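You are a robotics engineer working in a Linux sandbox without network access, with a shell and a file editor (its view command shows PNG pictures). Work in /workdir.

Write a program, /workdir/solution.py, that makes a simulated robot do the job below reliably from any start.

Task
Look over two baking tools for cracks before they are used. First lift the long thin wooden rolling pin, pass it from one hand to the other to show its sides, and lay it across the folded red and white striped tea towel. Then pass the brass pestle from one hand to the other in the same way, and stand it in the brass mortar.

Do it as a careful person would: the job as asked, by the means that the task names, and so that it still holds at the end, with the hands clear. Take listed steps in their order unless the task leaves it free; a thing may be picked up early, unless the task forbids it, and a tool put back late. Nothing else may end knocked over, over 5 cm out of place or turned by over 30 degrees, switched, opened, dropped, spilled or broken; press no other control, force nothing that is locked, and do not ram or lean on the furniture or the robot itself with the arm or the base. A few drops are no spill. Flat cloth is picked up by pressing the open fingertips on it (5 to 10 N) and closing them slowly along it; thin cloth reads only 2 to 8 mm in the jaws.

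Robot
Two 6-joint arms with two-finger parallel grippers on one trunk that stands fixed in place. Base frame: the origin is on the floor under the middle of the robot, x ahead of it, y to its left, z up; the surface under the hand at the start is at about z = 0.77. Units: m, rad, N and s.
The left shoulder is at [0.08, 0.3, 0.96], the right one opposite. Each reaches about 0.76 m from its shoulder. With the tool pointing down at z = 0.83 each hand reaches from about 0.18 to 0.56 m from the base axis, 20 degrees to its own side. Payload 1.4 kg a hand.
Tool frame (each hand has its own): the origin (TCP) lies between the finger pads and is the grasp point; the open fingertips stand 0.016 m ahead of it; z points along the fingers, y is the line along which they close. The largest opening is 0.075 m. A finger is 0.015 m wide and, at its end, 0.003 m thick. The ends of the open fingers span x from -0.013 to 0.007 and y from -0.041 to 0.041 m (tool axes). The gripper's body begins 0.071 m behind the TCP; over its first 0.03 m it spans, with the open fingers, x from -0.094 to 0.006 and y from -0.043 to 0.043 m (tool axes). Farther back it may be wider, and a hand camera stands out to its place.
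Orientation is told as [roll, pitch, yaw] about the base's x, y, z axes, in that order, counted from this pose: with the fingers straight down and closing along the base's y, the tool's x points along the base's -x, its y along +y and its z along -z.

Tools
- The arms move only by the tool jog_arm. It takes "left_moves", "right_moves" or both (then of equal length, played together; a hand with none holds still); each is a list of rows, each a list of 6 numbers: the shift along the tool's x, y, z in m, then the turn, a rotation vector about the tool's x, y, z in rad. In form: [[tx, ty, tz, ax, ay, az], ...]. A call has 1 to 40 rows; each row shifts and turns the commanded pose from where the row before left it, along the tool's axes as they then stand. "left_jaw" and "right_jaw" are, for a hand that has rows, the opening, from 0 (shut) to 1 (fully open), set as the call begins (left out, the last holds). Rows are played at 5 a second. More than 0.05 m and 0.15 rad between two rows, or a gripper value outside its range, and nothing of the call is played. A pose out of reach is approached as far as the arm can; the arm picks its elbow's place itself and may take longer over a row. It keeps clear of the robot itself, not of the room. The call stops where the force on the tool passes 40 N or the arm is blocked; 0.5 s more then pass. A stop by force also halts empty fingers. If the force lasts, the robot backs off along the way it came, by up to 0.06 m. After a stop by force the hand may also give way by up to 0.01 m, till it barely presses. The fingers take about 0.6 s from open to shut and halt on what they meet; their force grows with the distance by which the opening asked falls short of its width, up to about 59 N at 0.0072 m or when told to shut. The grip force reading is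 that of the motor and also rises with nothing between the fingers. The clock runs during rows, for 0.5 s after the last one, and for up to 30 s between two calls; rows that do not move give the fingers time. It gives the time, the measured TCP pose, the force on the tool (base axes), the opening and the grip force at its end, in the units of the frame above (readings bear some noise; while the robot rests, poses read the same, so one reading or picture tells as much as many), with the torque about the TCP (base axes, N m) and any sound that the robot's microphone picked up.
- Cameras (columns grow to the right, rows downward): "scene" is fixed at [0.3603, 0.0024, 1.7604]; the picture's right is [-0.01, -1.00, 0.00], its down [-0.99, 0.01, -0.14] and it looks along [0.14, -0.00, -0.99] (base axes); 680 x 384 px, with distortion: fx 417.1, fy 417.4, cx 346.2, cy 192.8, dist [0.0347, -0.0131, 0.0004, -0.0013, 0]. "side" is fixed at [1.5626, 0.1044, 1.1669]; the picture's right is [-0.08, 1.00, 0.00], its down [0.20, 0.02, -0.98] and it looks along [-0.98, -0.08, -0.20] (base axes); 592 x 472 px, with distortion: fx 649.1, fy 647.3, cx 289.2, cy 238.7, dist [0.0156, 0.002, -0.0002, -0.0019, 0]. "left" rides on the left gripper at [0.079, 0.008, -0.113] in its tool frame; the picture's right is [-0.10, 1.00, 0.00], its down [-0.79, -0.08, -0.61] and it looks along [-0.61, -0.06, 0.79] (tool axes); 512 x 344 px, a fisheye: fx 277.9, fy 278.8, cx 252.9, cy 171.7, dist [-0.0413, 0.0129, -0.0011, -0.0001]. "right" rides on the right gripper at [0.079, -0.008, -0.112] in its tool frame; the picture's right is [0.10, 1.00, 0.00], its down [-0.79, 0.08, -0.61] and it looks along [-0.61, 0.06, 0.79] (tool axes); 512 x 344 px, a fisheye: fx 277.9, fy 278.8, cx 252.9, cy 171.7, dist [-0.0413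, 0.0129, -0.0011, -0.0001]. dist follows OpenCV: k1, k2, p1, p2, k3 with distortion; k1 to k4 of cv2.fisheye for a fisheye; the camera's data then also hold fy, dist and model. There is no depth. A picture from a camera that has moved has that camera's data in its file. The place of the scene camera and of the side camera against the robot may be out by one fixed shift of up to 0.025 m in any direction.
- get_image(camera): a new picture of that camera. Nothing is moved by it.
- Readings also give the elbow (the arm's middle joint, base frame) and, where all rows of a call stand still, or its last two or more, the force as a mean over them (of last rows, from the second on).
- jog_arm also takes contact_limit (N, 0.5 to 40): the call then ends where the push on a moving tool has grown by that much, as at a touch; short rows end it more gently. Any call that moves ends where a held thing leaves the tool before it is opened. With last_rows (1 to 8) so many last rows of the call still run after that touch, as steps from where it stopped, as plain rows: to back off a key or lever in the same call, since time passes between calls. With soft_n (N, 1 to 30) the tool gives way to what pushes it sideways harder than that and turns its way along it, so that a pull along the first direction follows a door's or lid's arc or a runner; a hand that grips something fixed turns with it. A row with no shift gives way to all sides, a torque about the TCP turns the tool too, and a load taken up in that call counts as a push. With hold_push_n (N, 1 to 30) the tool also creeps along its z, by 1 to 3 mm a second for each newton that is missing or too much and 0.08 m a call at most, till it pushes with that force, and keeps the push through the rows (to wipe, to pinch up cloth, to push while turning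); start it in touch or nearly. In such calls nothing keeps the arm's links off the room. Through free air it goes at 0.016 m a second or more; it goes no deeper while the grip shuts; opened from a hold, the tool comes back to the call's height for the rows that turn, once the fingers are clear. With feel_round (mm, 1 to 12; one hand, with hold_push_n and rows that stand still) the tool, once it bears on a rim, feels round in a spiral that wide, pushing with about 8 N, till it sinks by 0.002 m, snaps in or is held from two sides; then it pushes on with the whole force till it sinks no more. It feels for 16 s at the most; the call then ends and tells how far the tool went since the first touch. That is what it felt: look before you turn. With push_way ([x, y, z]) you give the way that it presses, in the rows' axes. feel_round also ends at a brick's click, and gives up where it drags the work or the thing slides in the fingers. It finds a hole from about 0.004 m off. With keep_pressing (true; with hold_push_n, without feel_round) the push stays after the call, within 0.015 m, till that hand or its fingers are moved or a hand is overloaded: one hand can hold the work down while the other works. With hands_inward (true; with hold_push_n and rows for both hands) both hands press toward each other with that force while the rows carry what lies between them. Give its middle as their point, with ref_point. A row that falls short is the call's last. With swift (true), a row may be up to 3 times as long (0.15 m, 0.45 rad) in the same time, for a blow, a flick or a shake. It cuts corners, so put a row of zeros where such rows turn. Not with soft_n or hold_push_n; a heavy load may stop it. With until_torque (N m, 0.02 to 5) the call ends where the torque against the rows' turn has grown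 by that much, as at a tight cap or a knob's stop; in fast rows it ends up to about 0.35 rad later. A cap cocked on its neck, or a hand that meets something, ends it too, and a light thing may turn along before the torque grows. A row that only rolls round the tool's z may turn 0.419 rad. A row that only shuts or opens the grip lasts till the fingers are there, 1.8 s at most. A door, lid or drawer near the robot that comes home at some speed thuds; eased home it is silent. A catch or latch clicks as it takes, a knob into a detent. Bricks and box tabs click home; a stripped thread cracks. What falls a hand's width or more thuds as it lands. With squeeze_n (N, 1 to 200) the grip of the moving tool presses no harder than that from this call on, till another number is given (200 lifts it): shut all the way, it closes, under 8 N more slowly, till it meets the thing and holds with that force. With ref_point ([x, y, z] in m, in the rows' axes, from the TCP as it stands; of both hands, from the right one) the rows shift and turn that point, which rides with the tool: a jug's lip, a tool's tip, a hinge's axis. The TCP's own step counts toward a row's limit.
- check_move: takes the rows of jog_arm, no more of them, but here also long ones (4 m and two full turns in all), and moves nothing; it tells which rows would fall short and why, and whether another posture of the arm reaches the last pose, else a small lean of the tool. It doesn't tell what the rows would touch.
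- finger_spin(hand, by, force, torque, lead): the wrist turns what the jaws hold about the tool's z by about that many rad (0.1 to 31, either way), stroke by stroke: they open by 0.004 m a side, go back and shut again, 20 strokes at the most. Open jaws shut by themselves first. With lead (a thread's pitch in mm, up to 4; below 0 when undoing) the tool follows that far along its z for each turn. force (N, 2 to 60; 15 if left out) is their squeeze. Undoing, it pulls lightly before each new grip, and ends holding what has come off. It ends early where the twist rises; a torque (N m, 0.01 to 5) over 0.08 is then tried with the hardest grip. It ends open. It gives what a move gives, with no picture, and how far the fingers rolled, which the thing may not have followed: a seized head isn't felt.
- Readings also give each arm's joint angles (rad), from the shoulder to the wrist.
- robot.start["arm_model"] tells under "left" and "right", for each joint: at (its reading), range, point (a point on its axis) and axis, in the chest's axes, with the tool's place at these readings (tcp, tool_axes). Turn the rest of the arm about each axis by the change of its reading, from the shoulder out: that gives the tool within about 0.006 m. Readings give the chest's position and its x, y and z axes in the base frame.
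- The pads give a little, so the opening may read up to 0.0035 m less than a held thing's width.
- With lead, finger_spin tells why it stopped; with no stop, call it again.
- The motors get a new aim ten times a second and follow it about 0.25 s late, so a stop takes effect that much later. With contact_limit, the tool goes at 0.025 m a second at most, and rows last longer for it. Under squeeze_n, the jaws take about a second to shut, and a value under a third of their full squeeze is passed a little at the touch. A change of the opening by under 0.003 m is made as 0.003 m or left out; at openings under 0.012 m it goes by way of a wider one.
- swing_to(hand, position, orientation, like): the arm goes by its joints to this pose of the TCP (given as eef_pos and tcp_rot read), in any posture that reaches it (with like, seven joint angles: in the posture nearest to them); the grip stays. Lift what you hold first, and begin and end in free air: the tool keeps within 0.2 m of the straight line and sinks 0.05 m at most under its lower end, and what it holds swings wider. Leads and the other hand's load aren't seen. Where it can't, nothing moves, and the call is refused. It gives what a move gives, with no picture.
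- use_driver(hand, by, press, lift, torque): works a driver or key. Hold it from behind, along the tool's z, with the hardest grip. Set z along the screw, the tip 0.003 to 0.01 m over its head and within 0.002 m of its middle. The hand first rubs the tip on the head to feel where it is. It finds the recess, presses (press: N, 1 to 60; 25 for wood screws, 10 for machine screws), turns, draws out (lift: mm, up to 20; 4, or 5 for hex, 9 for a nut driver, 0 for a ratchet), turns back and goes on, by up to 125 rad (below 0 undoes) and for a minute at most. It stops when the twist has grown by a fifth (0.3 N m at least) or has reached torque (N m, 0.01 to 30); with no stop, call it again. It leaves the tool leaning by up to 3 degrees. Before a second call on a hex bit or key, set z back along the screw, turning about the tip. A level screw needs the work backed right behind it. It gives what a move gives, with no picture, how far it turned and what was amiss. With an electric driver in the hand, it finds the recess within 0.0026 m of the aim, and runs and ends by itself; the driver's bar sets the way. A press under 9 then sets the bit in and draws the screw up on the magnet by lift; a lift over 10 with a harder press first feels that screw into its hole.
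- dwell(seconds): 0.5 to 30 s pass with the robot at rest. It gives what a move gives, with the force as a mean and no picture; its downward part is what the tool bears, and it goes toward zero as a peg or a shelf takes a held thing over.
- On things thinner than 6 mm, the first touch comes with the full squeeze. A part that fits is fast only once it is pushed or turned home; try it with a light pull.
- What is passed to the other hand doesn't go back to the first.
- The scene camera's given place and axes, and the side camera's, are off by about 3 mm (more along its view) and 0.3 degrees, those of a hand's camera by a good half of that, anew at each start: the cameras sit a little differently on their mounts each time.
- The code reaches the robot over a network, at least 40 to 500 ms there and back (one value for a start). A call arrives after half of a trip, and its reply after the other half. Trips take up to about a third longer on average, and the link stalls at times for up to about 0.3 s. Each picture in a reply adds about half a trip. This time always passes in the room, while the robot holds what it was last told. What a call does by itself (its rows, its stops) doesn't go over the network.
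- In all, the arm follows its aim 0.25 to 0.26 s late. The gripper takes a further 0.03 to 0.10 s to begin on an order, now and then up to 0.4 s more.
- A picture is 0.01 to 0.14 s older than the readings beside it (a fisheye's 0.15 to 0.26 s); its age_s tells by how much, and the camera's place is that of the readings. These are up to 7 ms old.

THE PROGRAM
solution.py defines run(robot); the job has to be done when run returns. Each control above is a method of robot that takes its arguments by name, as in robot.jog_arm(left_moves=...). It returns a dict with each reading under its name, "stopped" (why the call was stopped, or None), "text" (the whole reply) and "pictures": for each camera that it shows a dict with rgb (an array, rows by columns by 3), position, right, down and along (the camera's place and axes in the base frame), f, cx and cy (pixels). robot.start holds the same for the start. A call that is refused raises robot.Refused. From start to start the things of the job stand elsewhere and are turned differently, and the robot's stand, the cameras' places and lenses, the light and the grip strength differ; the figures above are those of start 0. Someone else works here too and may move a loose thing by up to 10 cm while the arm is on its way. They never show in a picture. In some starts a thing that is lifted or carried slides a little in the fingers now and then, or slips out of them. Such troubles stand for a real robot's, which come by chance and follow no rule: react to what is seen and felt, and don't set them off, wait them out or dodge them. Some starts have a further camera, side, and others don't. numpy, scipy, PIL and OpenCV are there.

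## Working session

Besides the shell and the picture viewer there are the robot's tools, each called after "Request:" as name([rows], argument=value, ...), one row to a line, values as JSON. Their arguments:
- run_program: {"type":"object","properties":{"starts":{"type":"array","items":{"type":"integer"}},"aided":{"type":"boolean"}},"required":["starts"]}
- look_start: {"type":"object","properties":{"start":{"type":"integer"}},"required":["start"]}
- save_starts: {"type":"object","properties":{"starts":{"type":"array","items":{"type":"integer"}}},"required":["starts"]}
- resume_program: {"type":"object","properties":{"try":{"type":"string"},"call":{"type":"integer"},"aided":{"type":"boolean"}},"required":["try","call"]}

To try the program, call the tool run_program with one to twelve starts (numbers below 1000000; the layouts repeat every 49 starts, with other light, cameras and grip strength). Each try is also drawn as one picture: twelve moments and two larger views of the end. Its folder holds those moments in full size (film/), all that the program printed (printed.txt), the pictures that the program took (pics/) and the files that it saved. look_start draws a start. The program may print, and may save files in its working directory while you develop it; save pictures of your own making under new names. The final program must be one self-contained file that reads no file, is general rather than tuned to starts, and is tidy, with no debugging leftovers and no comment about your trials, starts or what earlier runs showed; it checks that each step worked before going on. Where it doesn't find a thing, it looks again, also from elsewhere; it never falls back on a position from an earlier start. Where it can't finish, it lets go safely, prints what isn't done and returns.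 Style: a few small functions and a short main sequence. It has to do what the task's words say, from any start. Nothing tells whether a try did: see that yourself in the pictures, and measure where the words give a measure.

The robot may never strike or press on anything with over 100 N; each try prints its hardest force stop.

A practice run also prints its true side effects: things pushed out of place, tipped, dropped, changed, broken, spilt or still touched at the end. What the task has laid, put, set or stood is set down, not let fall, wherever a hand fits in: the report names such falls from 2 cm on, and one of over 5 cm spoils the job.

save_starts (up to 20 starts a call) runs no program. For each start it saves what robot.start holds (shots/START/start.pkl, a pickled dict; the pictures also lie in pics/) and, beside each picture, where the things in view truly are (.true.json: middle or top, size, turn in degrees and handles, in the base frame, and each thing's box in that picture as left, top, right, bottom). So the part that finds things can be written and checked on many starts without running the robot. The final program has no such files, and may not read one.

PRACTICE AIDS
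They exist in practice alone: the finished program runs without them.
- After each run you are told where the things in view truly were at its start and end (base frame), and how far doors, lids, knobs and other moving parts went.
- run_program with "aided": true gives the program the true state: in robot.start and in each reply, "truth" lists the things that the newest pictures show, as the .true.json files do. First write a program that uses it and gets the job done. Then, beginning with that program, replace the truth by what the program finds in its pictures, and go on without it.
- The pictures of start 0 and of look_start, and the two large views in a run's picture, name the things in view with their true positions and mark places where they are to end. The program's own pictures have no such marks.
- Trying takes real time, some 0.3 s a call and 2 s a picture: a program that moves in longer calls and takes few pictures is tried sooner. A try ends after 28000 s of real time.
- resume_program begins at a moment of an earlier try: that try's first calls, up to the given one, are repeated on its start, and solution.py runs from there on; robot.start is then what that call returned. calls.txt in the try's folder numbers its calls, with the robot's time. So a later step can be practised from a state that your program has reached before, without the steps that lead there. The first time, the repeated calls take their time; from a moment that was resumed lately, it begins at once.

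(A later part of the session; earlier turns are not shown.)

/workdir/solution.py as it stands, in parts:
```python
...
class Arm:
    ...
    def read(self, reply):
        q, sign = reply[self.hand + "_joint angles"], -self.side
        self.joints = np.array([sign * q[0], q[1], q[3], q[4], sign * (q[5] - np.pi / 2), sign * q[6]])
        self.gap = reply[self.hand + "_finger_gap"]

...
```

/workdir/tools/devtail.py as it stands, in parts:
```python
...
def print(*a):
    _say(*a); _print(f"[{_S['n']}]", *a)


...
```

Request:
run_program(starts=[50003,50004,50005,50006,50007,50008,50009,50010,50011,50012,50013,50014])

```text
start 50003: the program ran to its end; ended at 194 s after 83 calls; force stops 0; side effects: none; picture: runs/038_start50003/film.png
truly, at the start (base frame, m): thin rolling pin middle [0.438, 0.057, 0.781], turned 47.0 degrees; folded tea towel middle [0.455, -0.269, 0.778], turned 157.0 degrees; brass pestle middle [0.665, 0.099, 0.784], turned 45.0 degrees; brass mortar middle [0.687, -0.105, 0.808], turned -83.0 degrees; side stand middle [3.98, 1.604, 0.36], turned -45.0 degrees; paste bowl middle [0.53, -0.46, 0.795], turned 45.0 degrees; sponge middle [0.233, -0.516, 0.786]; red pepper middle [0.368, -0.571, 0.789], turned 50.0 degrees; bean pot middle [0.686, -0.361, 0.8], turned 45.0 degrees; red pepper middle [0.402, -0.605, 0.789], turned 47.0 degrees; red pepper middle [0.314, -0.625, 0.789], turned 44.0 degrees; enamel tray middle [0.375, -0.632, 0.78], turned 45.0 degrees; red pepper middle [0.435, -0.64, 0.789], turned 47.0 degrees; red pepper middle [0.349, -0.658, 0.789], turned 44.0 degrees; tea spoon middle [0.7, -0.502, 0.772], turned 45.0 degrees; small steel bowl middle [0.785, -0.262, 0.79], turned 45.0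 degrees
truly, at the end (base frame, m): thin rolling pin middle [0.454, -0.263, 0.797], turned 177.0 degrees; folded tea towel middle [0.455, -0.269, 0.778], turned 157.0 degrees; brass pestle middle [0.688, -0.106, 0.865], turned -39.0 degrees; brass mortar middle [0.687, -0.105, 0.808], turned -83.0 degrees; side stand middle [3.98, 1.604, 0.36], turned -45.0 degrees; sponge middle [0.233, -0.516, 0.786]; red pepper middle [0.368, -0.571, 0.789], turned 50.0 degrees; red pepper middle [0.314, -0.625, 0.789], turned 44.0 degrees; red pepper middle [0.402, -0.605, 0.789], turned 47.0 degrees; paste bowl middle [0.53, -0.46, 0.795], turned 45.0 degrees; enamel tray middle [0.375, -0.632, 0.78], turned 45.0 degrees; red pepper middle [0.349, -0.658, 0.789], turned 44.0 degrees; red pepper middle [0.435, -0.64, 0.789], turned 47.0 degrees; red pepper middle [0.383, -0.692, 0.789], turned 39.0 degrees; bean pot middle [0.686, -0.361, 0.8], turned 45.0 degrees

start 50004: the program ran to its end; ended at 240 s after 82 calls; force stops 0; side effects: none; picture: runs/038_start50004/film.png
truly, at the start (base frame, m): thin rolling pin middle [0.463, 0.046, 0.781], turned -130.0 degrees; folded tea towel middle [0.585, -0.302, 0.778], turned -45.0 degrees; brass pestle middle [0.665, 0.028, 0.784], turned 45.0 degrees; brass mortar middle [0.747, -0.187, 0.808], turned 89.0 degrees; side stand middle [3.98, 1.533, 0.36], turned -45.0 degrees; paste bowl middle [0.53, -0.53, 0.795], turned 45.0 degrees; bean pot middle [0.686, -0.431, 0.8], turned 45.0 degrees; sponge middle [0.233, -0.587, 0.786]; red pepper middle [0.368, -0.642, 0.789], turned 50.0 degrees; red pepper middle [0.402, -0.676, 0.789], turned 47.0 degrees; small steel bowl middle [0.785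, -0.332, 0.79], turned 45.0 degrees; red pepper middle [0.314, -0.696, 0.789], turned 44.0 degrees; enamel tray middle [0.375, -0.703, 0.78], turned 45.0 degrees; red pepper middle [0.435, -0.711, 0.789], turned 47.0 degrees; tea spoon middle [0.7, -0.573, 0.772], turned 45.0 degrees; red pepper middle [0.349, -0.728, 0.789], turned 44.0 degrees
truly, at the end (base frame, m): thin rolling pin middle [0.58, -0.294, 0.797], turned 106.0 degrees; folded tea towel middle [0.585, -0.302, 0.778], turned -45.0 degrees; brass pestle middle [0.748, -0.19, 0.865], turned -65.0 degrees; brass mortar middle [0.747, -0.187, 0.808], turned 89.0 degrees; side stand middle [3.98, 1.533, 0.36], turned -45.0 degrees; sponge middle [0.233, -0.587, 0.786]; red pepper middle [0.368, -0.642, 0.789], turned 50.0 degrees; paste bowl middle [0.53, -0.53, 0.795], turned 45.0 degrees; red pepper middle [0.402, -0.676, 0.789], turned 47.0 degrees; red pepper middle [0.314, -0.696, 0.789], turned 44.0 degrees; enamel tray middle [0.375, -0.703, 0.78], turned 45.0 degrees; red pepper middle [0.349, -0.728, 0.789], turned 44.0 degrees; red pepper middle [0.435, -0.711, 0.789], turned 47.0 degrees; red pepper middle [0.383, -0.762, 0.789], turned 39.0 degrees; bean pot middle [0.686, -0.431, 0.8], turned 45.0 degrees
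truly, parts that move: press ram slides from 0 (shut) to 75 (open) mm: -0 at the start, -0 to -0 on the way, -0 at the end; coffee mill crank turns from 0 (shut) to 360 (open) degrees: -0 at the start, -0 to -0 on the way, -0 at the end

start 50005: the program ran to its end; ended at 191 s after 80 calls; force stops 0; side effects: none; picture: runs/038_start50005/film.png
truly, at the start (base frame, m): thin rolling pin middle [0.479, 0.086, 0.781], turned -134.0 degrees; folded tea towel middle [0.47, -0.238, 0.778], turned -178.0 degrees; brass pestle middle [0.63, 0.063, 0.784], turned 45.0 degrees; brass mortar middle [0.571, -0.046, 0.808], turned -6.0 degrees; side stand middle [3.944, 1.568, 0.36], turned -45.0 degrees; paste bowl middle [0.495, -0.495, 0.795], turned 45.0 degrees; bean pot middle [0.651, -0.396, 0.8], turned 45.0 degrees; red pepper middle [0.332, -0.607, 0.789], turned 50.0 degrees; sponge middle [0.198, -0.552, 0.786]; red pepper middle [0.367, -0.64, 0.789], turned 47.0 degrees; small steel bowl middle [0.75, -0.297, 0.79], turned 45.0 degrees; tea spoon middle [0.665, -0.538, 0.772], turned 45.0 degrees; red pepper middle [0.4, -0.675, 0.789], turned 47.0 degrees; enamel tray middle [0.339, -0.668, 0.78], turned 45.0 degrees; red pepper middle [0.279, -0.66, 0.789], turned 44.0 degrees; red pepper middle [0.314, -0.693, 0.789], turned 44.0 degrees
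truly, at the end (base frame, m): thin rolling pin middle [0.471, -0.231, 0.797], turned -178.0 degrees; folded tea towel middle [0.47, -0.238, 0.778], turned -178.0 degrees; brass pestle middle [0.574, -0.05, 0.865], turned -36.0 degrees; brass mortar middle [0.571, -0.046, 0.808], turned -6.0 degrees; side stand middle [3.944, 1.568, 0.36], turned -45.0 degrees; sponge middle [0.198, -0.552, 0.786]; red pepper middle [0.332, -0.607, 0.789], turned 50.0 degrees; paste bowl middle [0.495, -0.495, 0.795], turned 45.0 degrees; red pepper middle [0.367, -0.64, 0.789], turned 47.0 degrees; red pepper middle [0.279, -0.66, 0.789], turned 44.0 degrees; enamel tray middle [0.339, -0.668, 0.78], turned 45.0 degrees; red pepper middle [0.4, -0.675, 0.789], turned 47.0 degrees; red pepper middle [0.314, -0.693, 0.789], turned 44.0 degrees; red pepper middle [0.348, -0.727, 0.789], turned 39.0 degrees; bean pot middle [0.651, -0.396, 0.8], turned 45.0 degrees; tea spoon middle [0.665, -0.538, 0.772], turned 45.0 degrees
truly, parts that move: coffee mill crank turns from 0 (shut) to 360 (open) degrees: -0 at the start, -0 to -0 on the way, -0 at the end

start 50006: the program ran to its end; ended at 179 s after 75 calls; force stops 0; side effects: none; picture: runs/038_start50006/film.png
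truly, at the start (base frame, m): thin rolling pin middle [0.458, 0.1, 0.781], turned 90.0 degrees; folded tea towel middle [0.605, -0.088, 0.778], turned 112.0 degrees; brass pestle middle [0.551, 0.24, 0.784], turned 90.0 degrees; brass mortar middle [0.701, 0.106, 0.808], turned 82.0 degrees; tea glass middle [0.69, 0.45, 0.813], turned 90.0 degrees; sponge middle [0.68, -0.5, 0.786]; garlic clove middle [0.748, 0.311, 0.777], turned -150.0 degrees; garlic clove middle [0.748, 0.276, 0.777], turned -170.0 degrees; tea glass middle [0.67, 0.54, 0.813], turned 90.0 degrees; garlic clove middle [0.749, 0.242, 0.777], turned 170.0 degrees; red pepper middle [0.814, -0.444, 0.789], turned 95.0 degrees
truly, at the end (base frame, m): thin rolling pin middle [0.602, -0.089, 0.797], turned 15.0 degrees; folded tea towel middle [0.605, -0.088, 0.778], turned 112.0 degrees; brass pestle middle [0.701, 0.106, 0.865], turned -49.0 degrees; brass mortar middle [0.701, 0.106, 0.808], turned 82.0 degrees; side stand middle [1.83, 3.648, 0.36], turned 0.0 degrees; tea glass middle [0.69, 0.45, 0.813], turned 90.0 degrees; tea glass middle [0.67, 0.54, 0.813], turned 90.0 degrees; sponge middle [0.68, -0.5, 0.786]

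start 50007: the program ran to its end; ended at 197 s after 84 calls; force stops 0; side effects: none; picture: runs/038_start50007/film.png
truly, at the start (base frame, m): thin rolling pin middle [0.554, 0.098, 0.781], turned 45.0 degrees; folded tea towel middle [0.529, -0.225, 0.778], turned -172.0 degrees; brass pestle middle [0.7, 0.063, 0.784], turned 45.0 degrees; brass mortar middle [0.676, -0.072, 0.808], turned -143.0 degrees; side stand middle [4.015, 1.568, 0.36], turned -45.0 degrees; paste bowl middle [0.566, -0.495, 0.795], turned 45.0 degrees; sponge middle [0.269, -0.552, 0.786]; red pepper middle [0.403, -0.607, 0.789], turned 50.0 degrees; bean pot middle [0.721, -0.396, 0.8], turned 45.0 degrees; red pepper middle [0.437, -0.64, 0.789], turned 47.0 degrees; red pepper middle [0.349, -0.66, 0.789], turned 44.0 degrees; enamel tray middle [0.41, -0.668, 0.78], turned 45.0 degrees; red pepper middle [0.47, -0.675, 0.789], turned 47.0 degrees; red pepper middle [0.385, -0.693, 0.789], turned 44.0 degrees; tea spoon middle [0.735, -0.538, 0.772], turned 45.0 degrees; red pepper middle [0.419, -0.727, 0.789], turned 39.0 degrees
truly, at the end (base frame, m): thin rolling pin middle [0.525, -0.226, 0.797], turned 119.0 degrees; folded tea towel middle [0.529, -0.225, 0.778], turned -171.0 degrees; brass pestle middle [0.676, -0.074, 0.865], turned -51.0 degrees; brass mortar middle [0.676, -0.072, 0.808], turned -143.0 degrees; side stand middle [4.015, 1.568, 0.36], turned -45.0 degrees; sponge middle [0.269, -0.552, 0.786]; red pepper middle [0.403, -0.607, 0.789], turned 50.0 degrees; red pepper middle [0.349, -0.66, 0.789], turned 44.0 degrees; red pepper middle [0.437, -0.64, 0.789], turned 47.0 degrees; paste bowl middle [0.566, -0.495, 0.795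], turned 45.0 degrees; enamel tray middle [0.41, -0.668, 0.78], turned 45.0 degrees; red pepper middle [0.385, -0.693, 0.789], turned 44.0 degrees; red pepper middle [0.47, -0.675, 0.789], turned 47.0 degrees; red pepper middle [0.419, -0.727, 0.789], turned 39.0 degrees

start 50008: the program ran to its end; ended at 200 s after 82 calls; force stops 0; side effects: none; picture: runs/038_start50008/film.png
truly, at the start (base frame, m): thin rolling pin middle [0.519, 0.15, 0.781], turned 46.0 degrees; folded tea towel middle [0.472, -0.205, 0.778], turned -174.0 degrees; brass pestle middle [0.7, 0.134, 0.784], turned 45.0 degrees; brass mortar middle [0.745, -0.055, 0.808], turned -141.0 degrees; side stand middle [4.015, 1.639, 0.36], turned -45.0 degrees; paste bowl middle [0.566, -0.424, 0.795], turned 45.0 degrees; sponge middle [0.269, -0.481, 0.786]; red pepper middle [0.403, -0.536, 0.789], turned 50.0 degrees; red pepper middle [0.437, -0.57, 0.789], turned 47.0 degrees; red pepper middle [0.349, -0.59, 0.789], turned 44.0 degrees; enamel tray middle [0.41, -0.597, 0.78], turned 45.0 degrees; red pepper middle [0.47, -0.604, 0.789], turned 47.0 degrees; red pepper middle [0.385, -0.622, 0.789], turned 44.0 degrees; bean pot middle [0.721, -0.325, 0.8], turned 45.0 degrees; red pepper middle [0.419, -0.656, 0.789], turned 39.0 degrees; tea spoon middle [0.735, -0.467, 0.772], turned 45.0 degrees
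truly, at the end (base frame, m): thin rolling pin middle [0.471, -0.204, 0.797], turned 93.0 degrees; folded tea towel middle [0.472, -0.205, 0.778], turned -174.0 degrees; brass pestle middle [0.746, -0.055, 0.865], turned -38.0 degrees; brass mortar middle [0.745, -0.055, 0.808], turned -141.0 degrees; side stand middle [4.015, 1.639, 0.36], turned -45.0 degrees; sponge middle [0.269, -0.481, 0.786]; red pepper middle [0.403, -0.536, 0.789], turned 50.0 degrees; red pepper middle [0.349, -0.59, 0.789], turned 44.0 degrees; red pepper middle [0.437, -0.57, 0.789], turned 47.0 degrees; enamel tray middle [0.41, -0.597, 0.78], turned 45.0 degrees; red pepper middle [0.385, -0.622, 0.789], turned 44.0 degrees; paste bowl middle [0.566, -0.424, 0.795], turned 45.0 degrees; red pepper middle [0.47, -0.604, 0.789], turned 47.0 degrees; red pepper middle [0.419, -0.656, 0.789], turned 39.0 degrees

start 50009: the program ran to its end; ended at 211 s after 77 calls; force stops 0; side effects: none; picture: runs/038_start50009/film.png
truly, at the start (base frame, m): thin rolling pin middle [0.491, 0.134, 0.781], turned 40.0 degrees; folded tea towel middle [0.453, -0.185, 0.778], turned 127.0 degrees; brass pestle middle [0.7, 0.134, 0.784], turned 45.0 degrees; brass mortar middle [0.657, -0.028, 0.808], turned -131.0 degrees; side stand middle [4.015, 1.639, 0.36], turned -45.0 degrees; paste bowl middle [0.566, -0.424, 0.795], turned 45.0 degrees; sponge middle [0.269, -0.481, 0.786]; red pepper middle [0.403, -0.536, 0.789], turned 50.0 degrees; red pepper middle [0.437, -0.57, 0.789], turned 47.0 degrees; red pepper middle [0.349, -0.59, 0.789], turned 44.0 degrees; enamel tray middle [0.41, -0.597, 0.78], turned 45.0 degrees; red pepper middle [0.47, -0.604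, 0.789], turned 47.0 degrees; bean pot middle [0.721, -0.325, 0.8], turned 45.0 degrees; red pepper middle [0.385, -0.622, 0.789], turned 44.0 degrees; red pepper middle [0.419, -0.656, 0.789], turned 39.0 degrees; tea spoon middle [0.735, -0.467, 0.772], turned 45.0 degrees
truly, at the end (base frame, m): thin rolling pin middle [0.451, -0.176, 0.797], turned 135.0 degrees; folded tea towel middle [0.453, -0.185, 0.778], turned 127.0 degrees; brass pestle middle [0.66, -0.028, 0.865], turned -34.0 degrees; brass mortar middle [0.657, -0.028, 0.808], turned -131.0 degrees; side stand middle [4.015, 1.639, 0.36], turned -45.0 degrees; sponge middle [0.269, -0.481, 0.786]; red pepper middle [0.403, -0.536, 0.789], turned 50.0 degrees; red pepper middle [0.349, -0.59, 0.789], turned 44.0 degrees; red pepper middle [0.437, -0.57, 0.789], turned 47.0 degrees; enamel tray middle [0.41, -0.597, 0.78], turned 45.0 degrees; red pepper middle [0.385, -0.622, 0.789], turned 44.0 degrees; paste bowl middle [0.566, -0.424, 0.795], turned 45.0 degrees; red pepper middle [0.47, -0.604, 0.789], turned 47.0 degrees; red pepper middle [0.419, -0.656, 0.789], turned 39.0 degrees

start 50010: the program ran to its end; ended at 222 s after 90 calls; force stops 0; side effects: none; picture: runs/038_start50010/film.png
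truly, at the start (base frame, m): thin rolling pin middle [0.552, 0.088, 0.781], turned -133.0 degrees; folded tea towel middle [0.469, -0.227, 0.778], turned 56.0 degrees; brass pestle middle [0.7, 0.063, 0.784], turned 45.0 degrees; brass mortar middle [0.69, -0.139, 0.808], turned -115.0 degrees; side stand middle [4.015, 1.568, 0.36], turned -45.0 degrees; paste bowl middle [0.566, -0.495, 0.795], turned 45.0 degrees; sponge middle [0.269, -0.552, 0.786]; red pepper middle [0.403, -0.607, 0.789], turned 50.0 degrees; bean pot middle [0.721, -0.396, 0.8], turned 45.0 degrees; red pepper middle [0.437, -0.64, 0.789], turned 47.0 degrees; red pepper middle [0.349, -0.66, 0.789], turned 44.0 degrees; enamel tray middle [0.41, -0.668, 0.78], turned 45.0 degrees; red pepper middle [0.47, -0.675, 0.789], turned 47.0 degrees; red pepper middle [0.385, -0.693, 0.789], turned 44.0 degrees; tea spoon middle [0.735, -0.538, 0.772], turned 45.0 degrees; small steel bowl middle [0.82, -0.297, 0.79], turned 45.0 degrees
truly, at the end (base frame, m): thin rolling pin middle [0.473, -0.227, 0.797], turned 144.0 degrees; folded tea towel middle [0.469, -0.227, 0.778], turned 56.0 degrees; brass pestle middle [0.693, -0.14, 0.865], turned -64.0 degrees; brass mortar middle [0.69, -0.139, 0.808], turned -115.0 degrees; side stand middle [4.015, 1.568, 0.36], turned -45.0 degrees; sponge middle [0.269, -0.552, 0.786]; red pepper middle [0.403, -0.607, 0.789], turned 50.0 degrees; red pepper middle [0.349, -0.66, 0.789], turned 44.0 degrees; red pepper middle [0.437, -0.64, 0.789], turned 47.0 degrees; paste bowl middle [0.566, -0.495, 0.795], turned 45.0 degrees; enamel tray middle [0.41, -0.668, 0.78], turned 45.0 degrees; red pepper middle [0.385, -0.693, 0.789], turned 44.0 degrees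; red pepper middle [0.47, -0.675, 0.789], turned 47.0 degrees; red pepper middle [0.419, -0.727, 0.789], turned 39.0 degrees

start 50011: the program ran to its end; ended at 214 s after 83 calls; force stops 0; side effects: none; picture: runs/038_start50011/film.png
truly, at the start (base frame, m): thin rolling pin middle [0.427, 0.006, 0.781], turned -146.0 degrees; folded tea towel middle [0.547, -0.336, 0.778], turned -25.0 degrees; brass pestle middle [0.63, -0.007, 0.784], turned 45.0 degrees; brass mortar middle [0.705, -0.111, 0.808], turned 45.0 degrees; side stand middle [3.944, 1.498, 0.36], turned -45.0 degrees; paste bowl middle [0.495, -0.566, 0.795], turned 45.0 degrees; bean pot middle [0.651, -0.467, 0.8], turned 45.0 degrees; small steel bowl middle [0.75, -0.368, 0.79], turned 45.0 degrees; sponge middle [0.198, -0.622, 0.786]; red pepper middle [0.332, -0.677, 0.789], turned 50.0 degrees; red pepper middle [0.367, -0.711, 0.789], turned 47.0 degrees; tea spoon middle [0.665, -0.608, 0.772], turned 45.0 degrees; garlic clove middle [0.771, -0.146, 0.777], turned 125.0 degrees
truly, at the end (base frame, m): thin rolling pin middle [0.543, -0.333, 0.797], turned 15.0 degrees; folded tea towel middle [0.547, -0.336, 0.778], turned -25.0 degrees; brass pestle middle [0.701, -0.115, 0.865], turned -22.0 degrees; brass mortar middle [0.705, -0.111, 0.808], turned 45.0 degrees; side stand middle [3.944, 1.498, 0.36], turned -45.0 degrees; sponge middle [0.198, -0.622, 0.786]; paste bowl middle [0.495, -0.566, 0.795], turned 45.0 degrees; red pepper middle [0.332, -0.677, 0.789], turned 50.0 degrees; red pepper middle [0.367, -0.711, 0.789], turned 47.0 degrees; red pepper middle [0.279, -0.731, 0.789], turned 44.0 degrees; enamel tray middle [0.339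, -0.738, 0.78], turned 45.0 degrees; bean pot middle [0.651, -0.467, 0.8], turned 45.0 degrees; red pepper middle [0.4, -0.746, 0.789], turned 47.0 degrees; red pepper middle [0.314, -0.764, 0.789], turned 44.0 degrees; red pepper middle [0.348, -0.798, 0.789], turned 39.0 degrees

start 50012: the program ran to its end; ended at 197 s after 80 calls; force stops 0; side effects: none; picture: runs/038_start50012/film.png
truly, at the start (base frame, m): thin rolling pin middle [0.405, 0.141, 0.781], turned 57.0 degrees; folded tea towel middle [0.395, -0.129, 0.778], turned -40.0 degrees; brass pestle middle [0.594, 0.099, 0.784], turned 45.0 degrees; brass mortar middle [0.67, -0.005, 0.808], turned 45.0 degrees; side stand middle [3.909, 1.604, 0.36], turned -45.0 degrees; paste bowl middle [0.46, -0.46, 0.795], turned 45.0 degrees; bean pot middle [0.615, -0.361, 0.8], turned 45.0 degrees; red pepper middle [0.297, -0.571, 0.789], turned 50.0 degrees; red pepper middle [0.331, -0.605, 0.789], turned 47.0 degrees; tea spoon middle [0.629, -0.502, 0.772], turned 45.0 degrees; small steel bowl middle [0.714, -0.262, 0.79], turned 45.0 degrees; sponge middle [0.163, -0.516, 0.786]; red pepper middle [0.364, -0.64, 0.789], turned 47.0 degrees; enamel tray middle [0.304, -0.632, 0.78], turned 45.0 degrees; red pepper middle [0.243, -0.625, 0.789], turned 44.0 degrees; red pepper middle [0.278, -0.658, 0.789], turned 44.0 degrees
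truly, at the end (base frame, m): thin rolling pin middle [0.397, -0.13, 0.797], turned 140.0 degrees; folded tea towel middle [0.395, -0.129, 0.778], turned -40.0 degrees; brass pestle middle [0.666, -0.001, 0.865], turned -37.0 degrees; brass mortar middle [0.67, -0.005, 0.808], turned 45.0 degrees; side stand middle [3.909, 1.604, 0.36], turned -45.0 degrees; paste bowl middle [0.46, -0.46, 0.795], turned 45.0 degrees; red pepper middle [0.297, -0.571, 0.789], turned 50.0 degrees; sponge middle [0.163, -0.516, 0.786]; red pepper middle [0.331, -0.605, 0.789], turned 47.0 degrees; red pepper middle [0.243, -0.625, 0.789], turned 44.0 degrees; enamel tray middle [0.304, -0.632, 0.78], turned 45.0 degrees; red pepper middle [0.364, -0.64, 0.789], turned 47.0 degrees; red pepper middle [0.278, -0.658, 0.789], turned 44.0 degrees; red pepper middle [0.313, -0.692, 0.789], turned 39.0 degrees; bean pot middle [0.615, -0.361, 0.8], turned 45.0 degrees; tea spoon middle [0.629, -0.502, 0.772], turned 45.0 degrees

start 50013: the program ran to its end; ended at 201 s after 84 calls; force stops 0; side effects: none; picture: runs/038_start50013/film.png
truly, at the start (base frame, m): thin rolling pin middle [0.467, 0.054, 0.781], turned -125.0 degrees; folded tea towel middle [0.49, -0.319, 0.778], turned 31.0 degrees; brass pestle middle [0.63, -0.007, 0.784], turned 45.0 degrees; brass mortar middle [0.643, -0.232, 0.808], turned -122.0 degrees; side stand middle [3.944, 1.498, 0.36], turned -45.0 degrees; paste bowl middle [0.495, -0.566, 0.795], turned 45.0 degrees; bean pot middle [0.651, -0.467, 0.8], turned 45.0 degrees; small steel bowl middle [0.75, -0.368, 0.79], turned 45.0 degrees; sponge middle [0.198, -0.622, 0.786]; red pepper middle [0.332, -0.677, 0.789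], turned 50.0 degrees; red pepper middle [0.367, -0.711, 0.789], turned 47.0 degrees; garlic clove middle [0.771, -0.146, 0.777], turned 125.0 degrees; tea spoon middle [0.665, -0.608, 0.772], turned 45.0 degrees
truly, at the end (base frame, m): thin rolling pin middle [0.489, -0.312, 0.797], turned 117.0 degrees; folded tea towel middle [0.49, -0.319, 0.778], turned 31.0 degrees; brass pestle middle [0.648, -0.233, 0.865], turned -26.0 degrees; brass mortar middle [0.643, -0.232, 0.808], turned -122.0 degrees; side stand middle [3.944, 1.498, 0.36], turned -45.0 degrees; sponge middle [0.198, -0.622, 0.786]; paste bowl middle [0.495, -0.566, 0.795], turned 45.0 degrees; red pepper middle [0.332, -0.677, 0.789], turned 50.0 degrees; red pepper middle [0.367, -0.711, 0.789], turned 47.0 degrees; red pepper middle [0.279, -0.731, 0.789], turned 44.0 degrees; enamel tray middle [0.339, -0.738, 0.78], turned 45.0 degrees; red pepper middle [0.4, -0.746, 0.789], turned 47.0 degrees; bean pot middle [0.651, -0.467, 0.8], turned 45.0 degrees; red pepper middle [0.314, -0.764, 0.789], turned 44.0 degrees; red pepper middle [0.348, -0.798, 0.789], turned 39.0 degrees
truly, parts that move: coffee mill crank turns from 0 (shut) to 360 (open) degrees: -0 at the start, -0 to -0 on the way, -0 at the end

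start 50014: the program ran to its end; ended at 201 s after 86 calls; force stops 0; side effects: none; picture: runs/038_start50014/film.png
truly, at the start (base frame, m): thin rolling pin middle [0.566, 0.068, 0.781], turned -142.0 degrees; folded tea towel middle [0.459, -0.349, 0.778], turned -17.0 degrees; brass pestle middle [0.7, -0.007, 0.784], turned 45.0 degrees; brass mortar middle [0.639, -0.115, 0.808], turned 115.0 degrees; side stand middle [4.015, 1.498, 0.36], turned -45.0 degrees; paste bowl middle [0.566, -0.566, 0.795], turned 45.0 degrees; sponge middle [0.269, -0.622, 0.786]; bean pot middle [0.721, -0.467, 0.8], turned 45.0 degrees; red pepper middle [0.403, -0.677, 0.789], turned 50.0 degrees; red pepper middle [0.437, -0.711, 0.789], turned 47.0 degrees; red pepper middle [0.349, -0.731, 0.789], turned 44.0 degrees; small steel bowl middle [0.82, -0.368, 0.79], turned 45.0 degrees; enamel tray middle [0.41, -0.738, 0.78], turned 45.0 degrees
truly, at the end (base frame, m): thin rolling pin middle [0.455, -0.347, 0.797], turned -19.0 degrees; folded tea towel middle [0.459, -0.349, 0.778], turned -17.0 degrees; brass pestle middle [0.639, -0.117, 0.865], turned -22.0 degrees; brass mortar middle [0.639, -0.115, 0.808], turned 115.0 degrees; side stand middle [4.015, 1.498, 0.36], turned -45.0 degrees; sponge middle [0.269, -0.622, 0.786]; red pepper middle [0.403, -0.677, 0.789], turned 50.0 degrees; paste bowl middle [0.566, -0.566, 0.795], turned 45.0 degrees; red pepper middle [0.349, -0.731, 0.789], turned 44.0 degrees; red pepper middle [0.437, -0.711, 0.789], turned 47.0 degrees; enamel tray middle [0.41, -0.738, 0.78], turned 45.0 degrees; red pepper middle [0.385, -0.764, 0.789], turned 44.0 degrees; red pepper middle [0.47, -0.746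, 0.789], turned 47.0 degrees
```

```bash
cd /workdir && cmp solution.py solution_035.py && echo same && wc -l solution.py && python3 -c "import ast;ast.parse(open('solution.py').read());print('parses')" && grep -nE "open\(|pickle|np\.load|imread|imwrite|truth" solution.py; ls runs | tail -5; ls runs/038_start50014
```

```text
same
1226 solution.py
parses
038_start50010
038_start50011
038_start50012
038_start50013
038_start50014
calls.txt
film
film.png
pics
printed.txt
solution.py
```

View /workdir/runs/038_start50014/film.png

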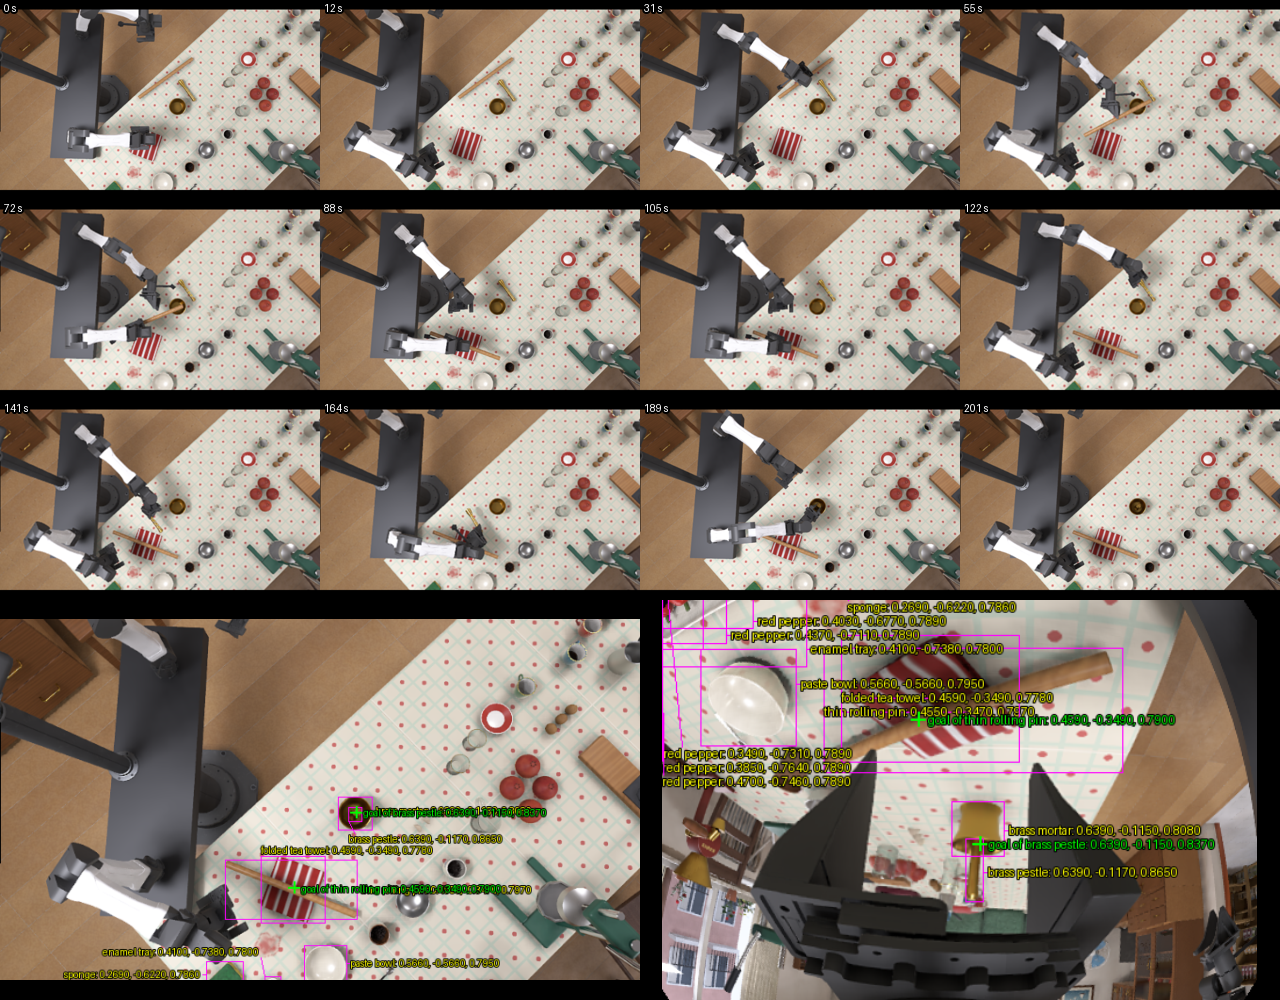

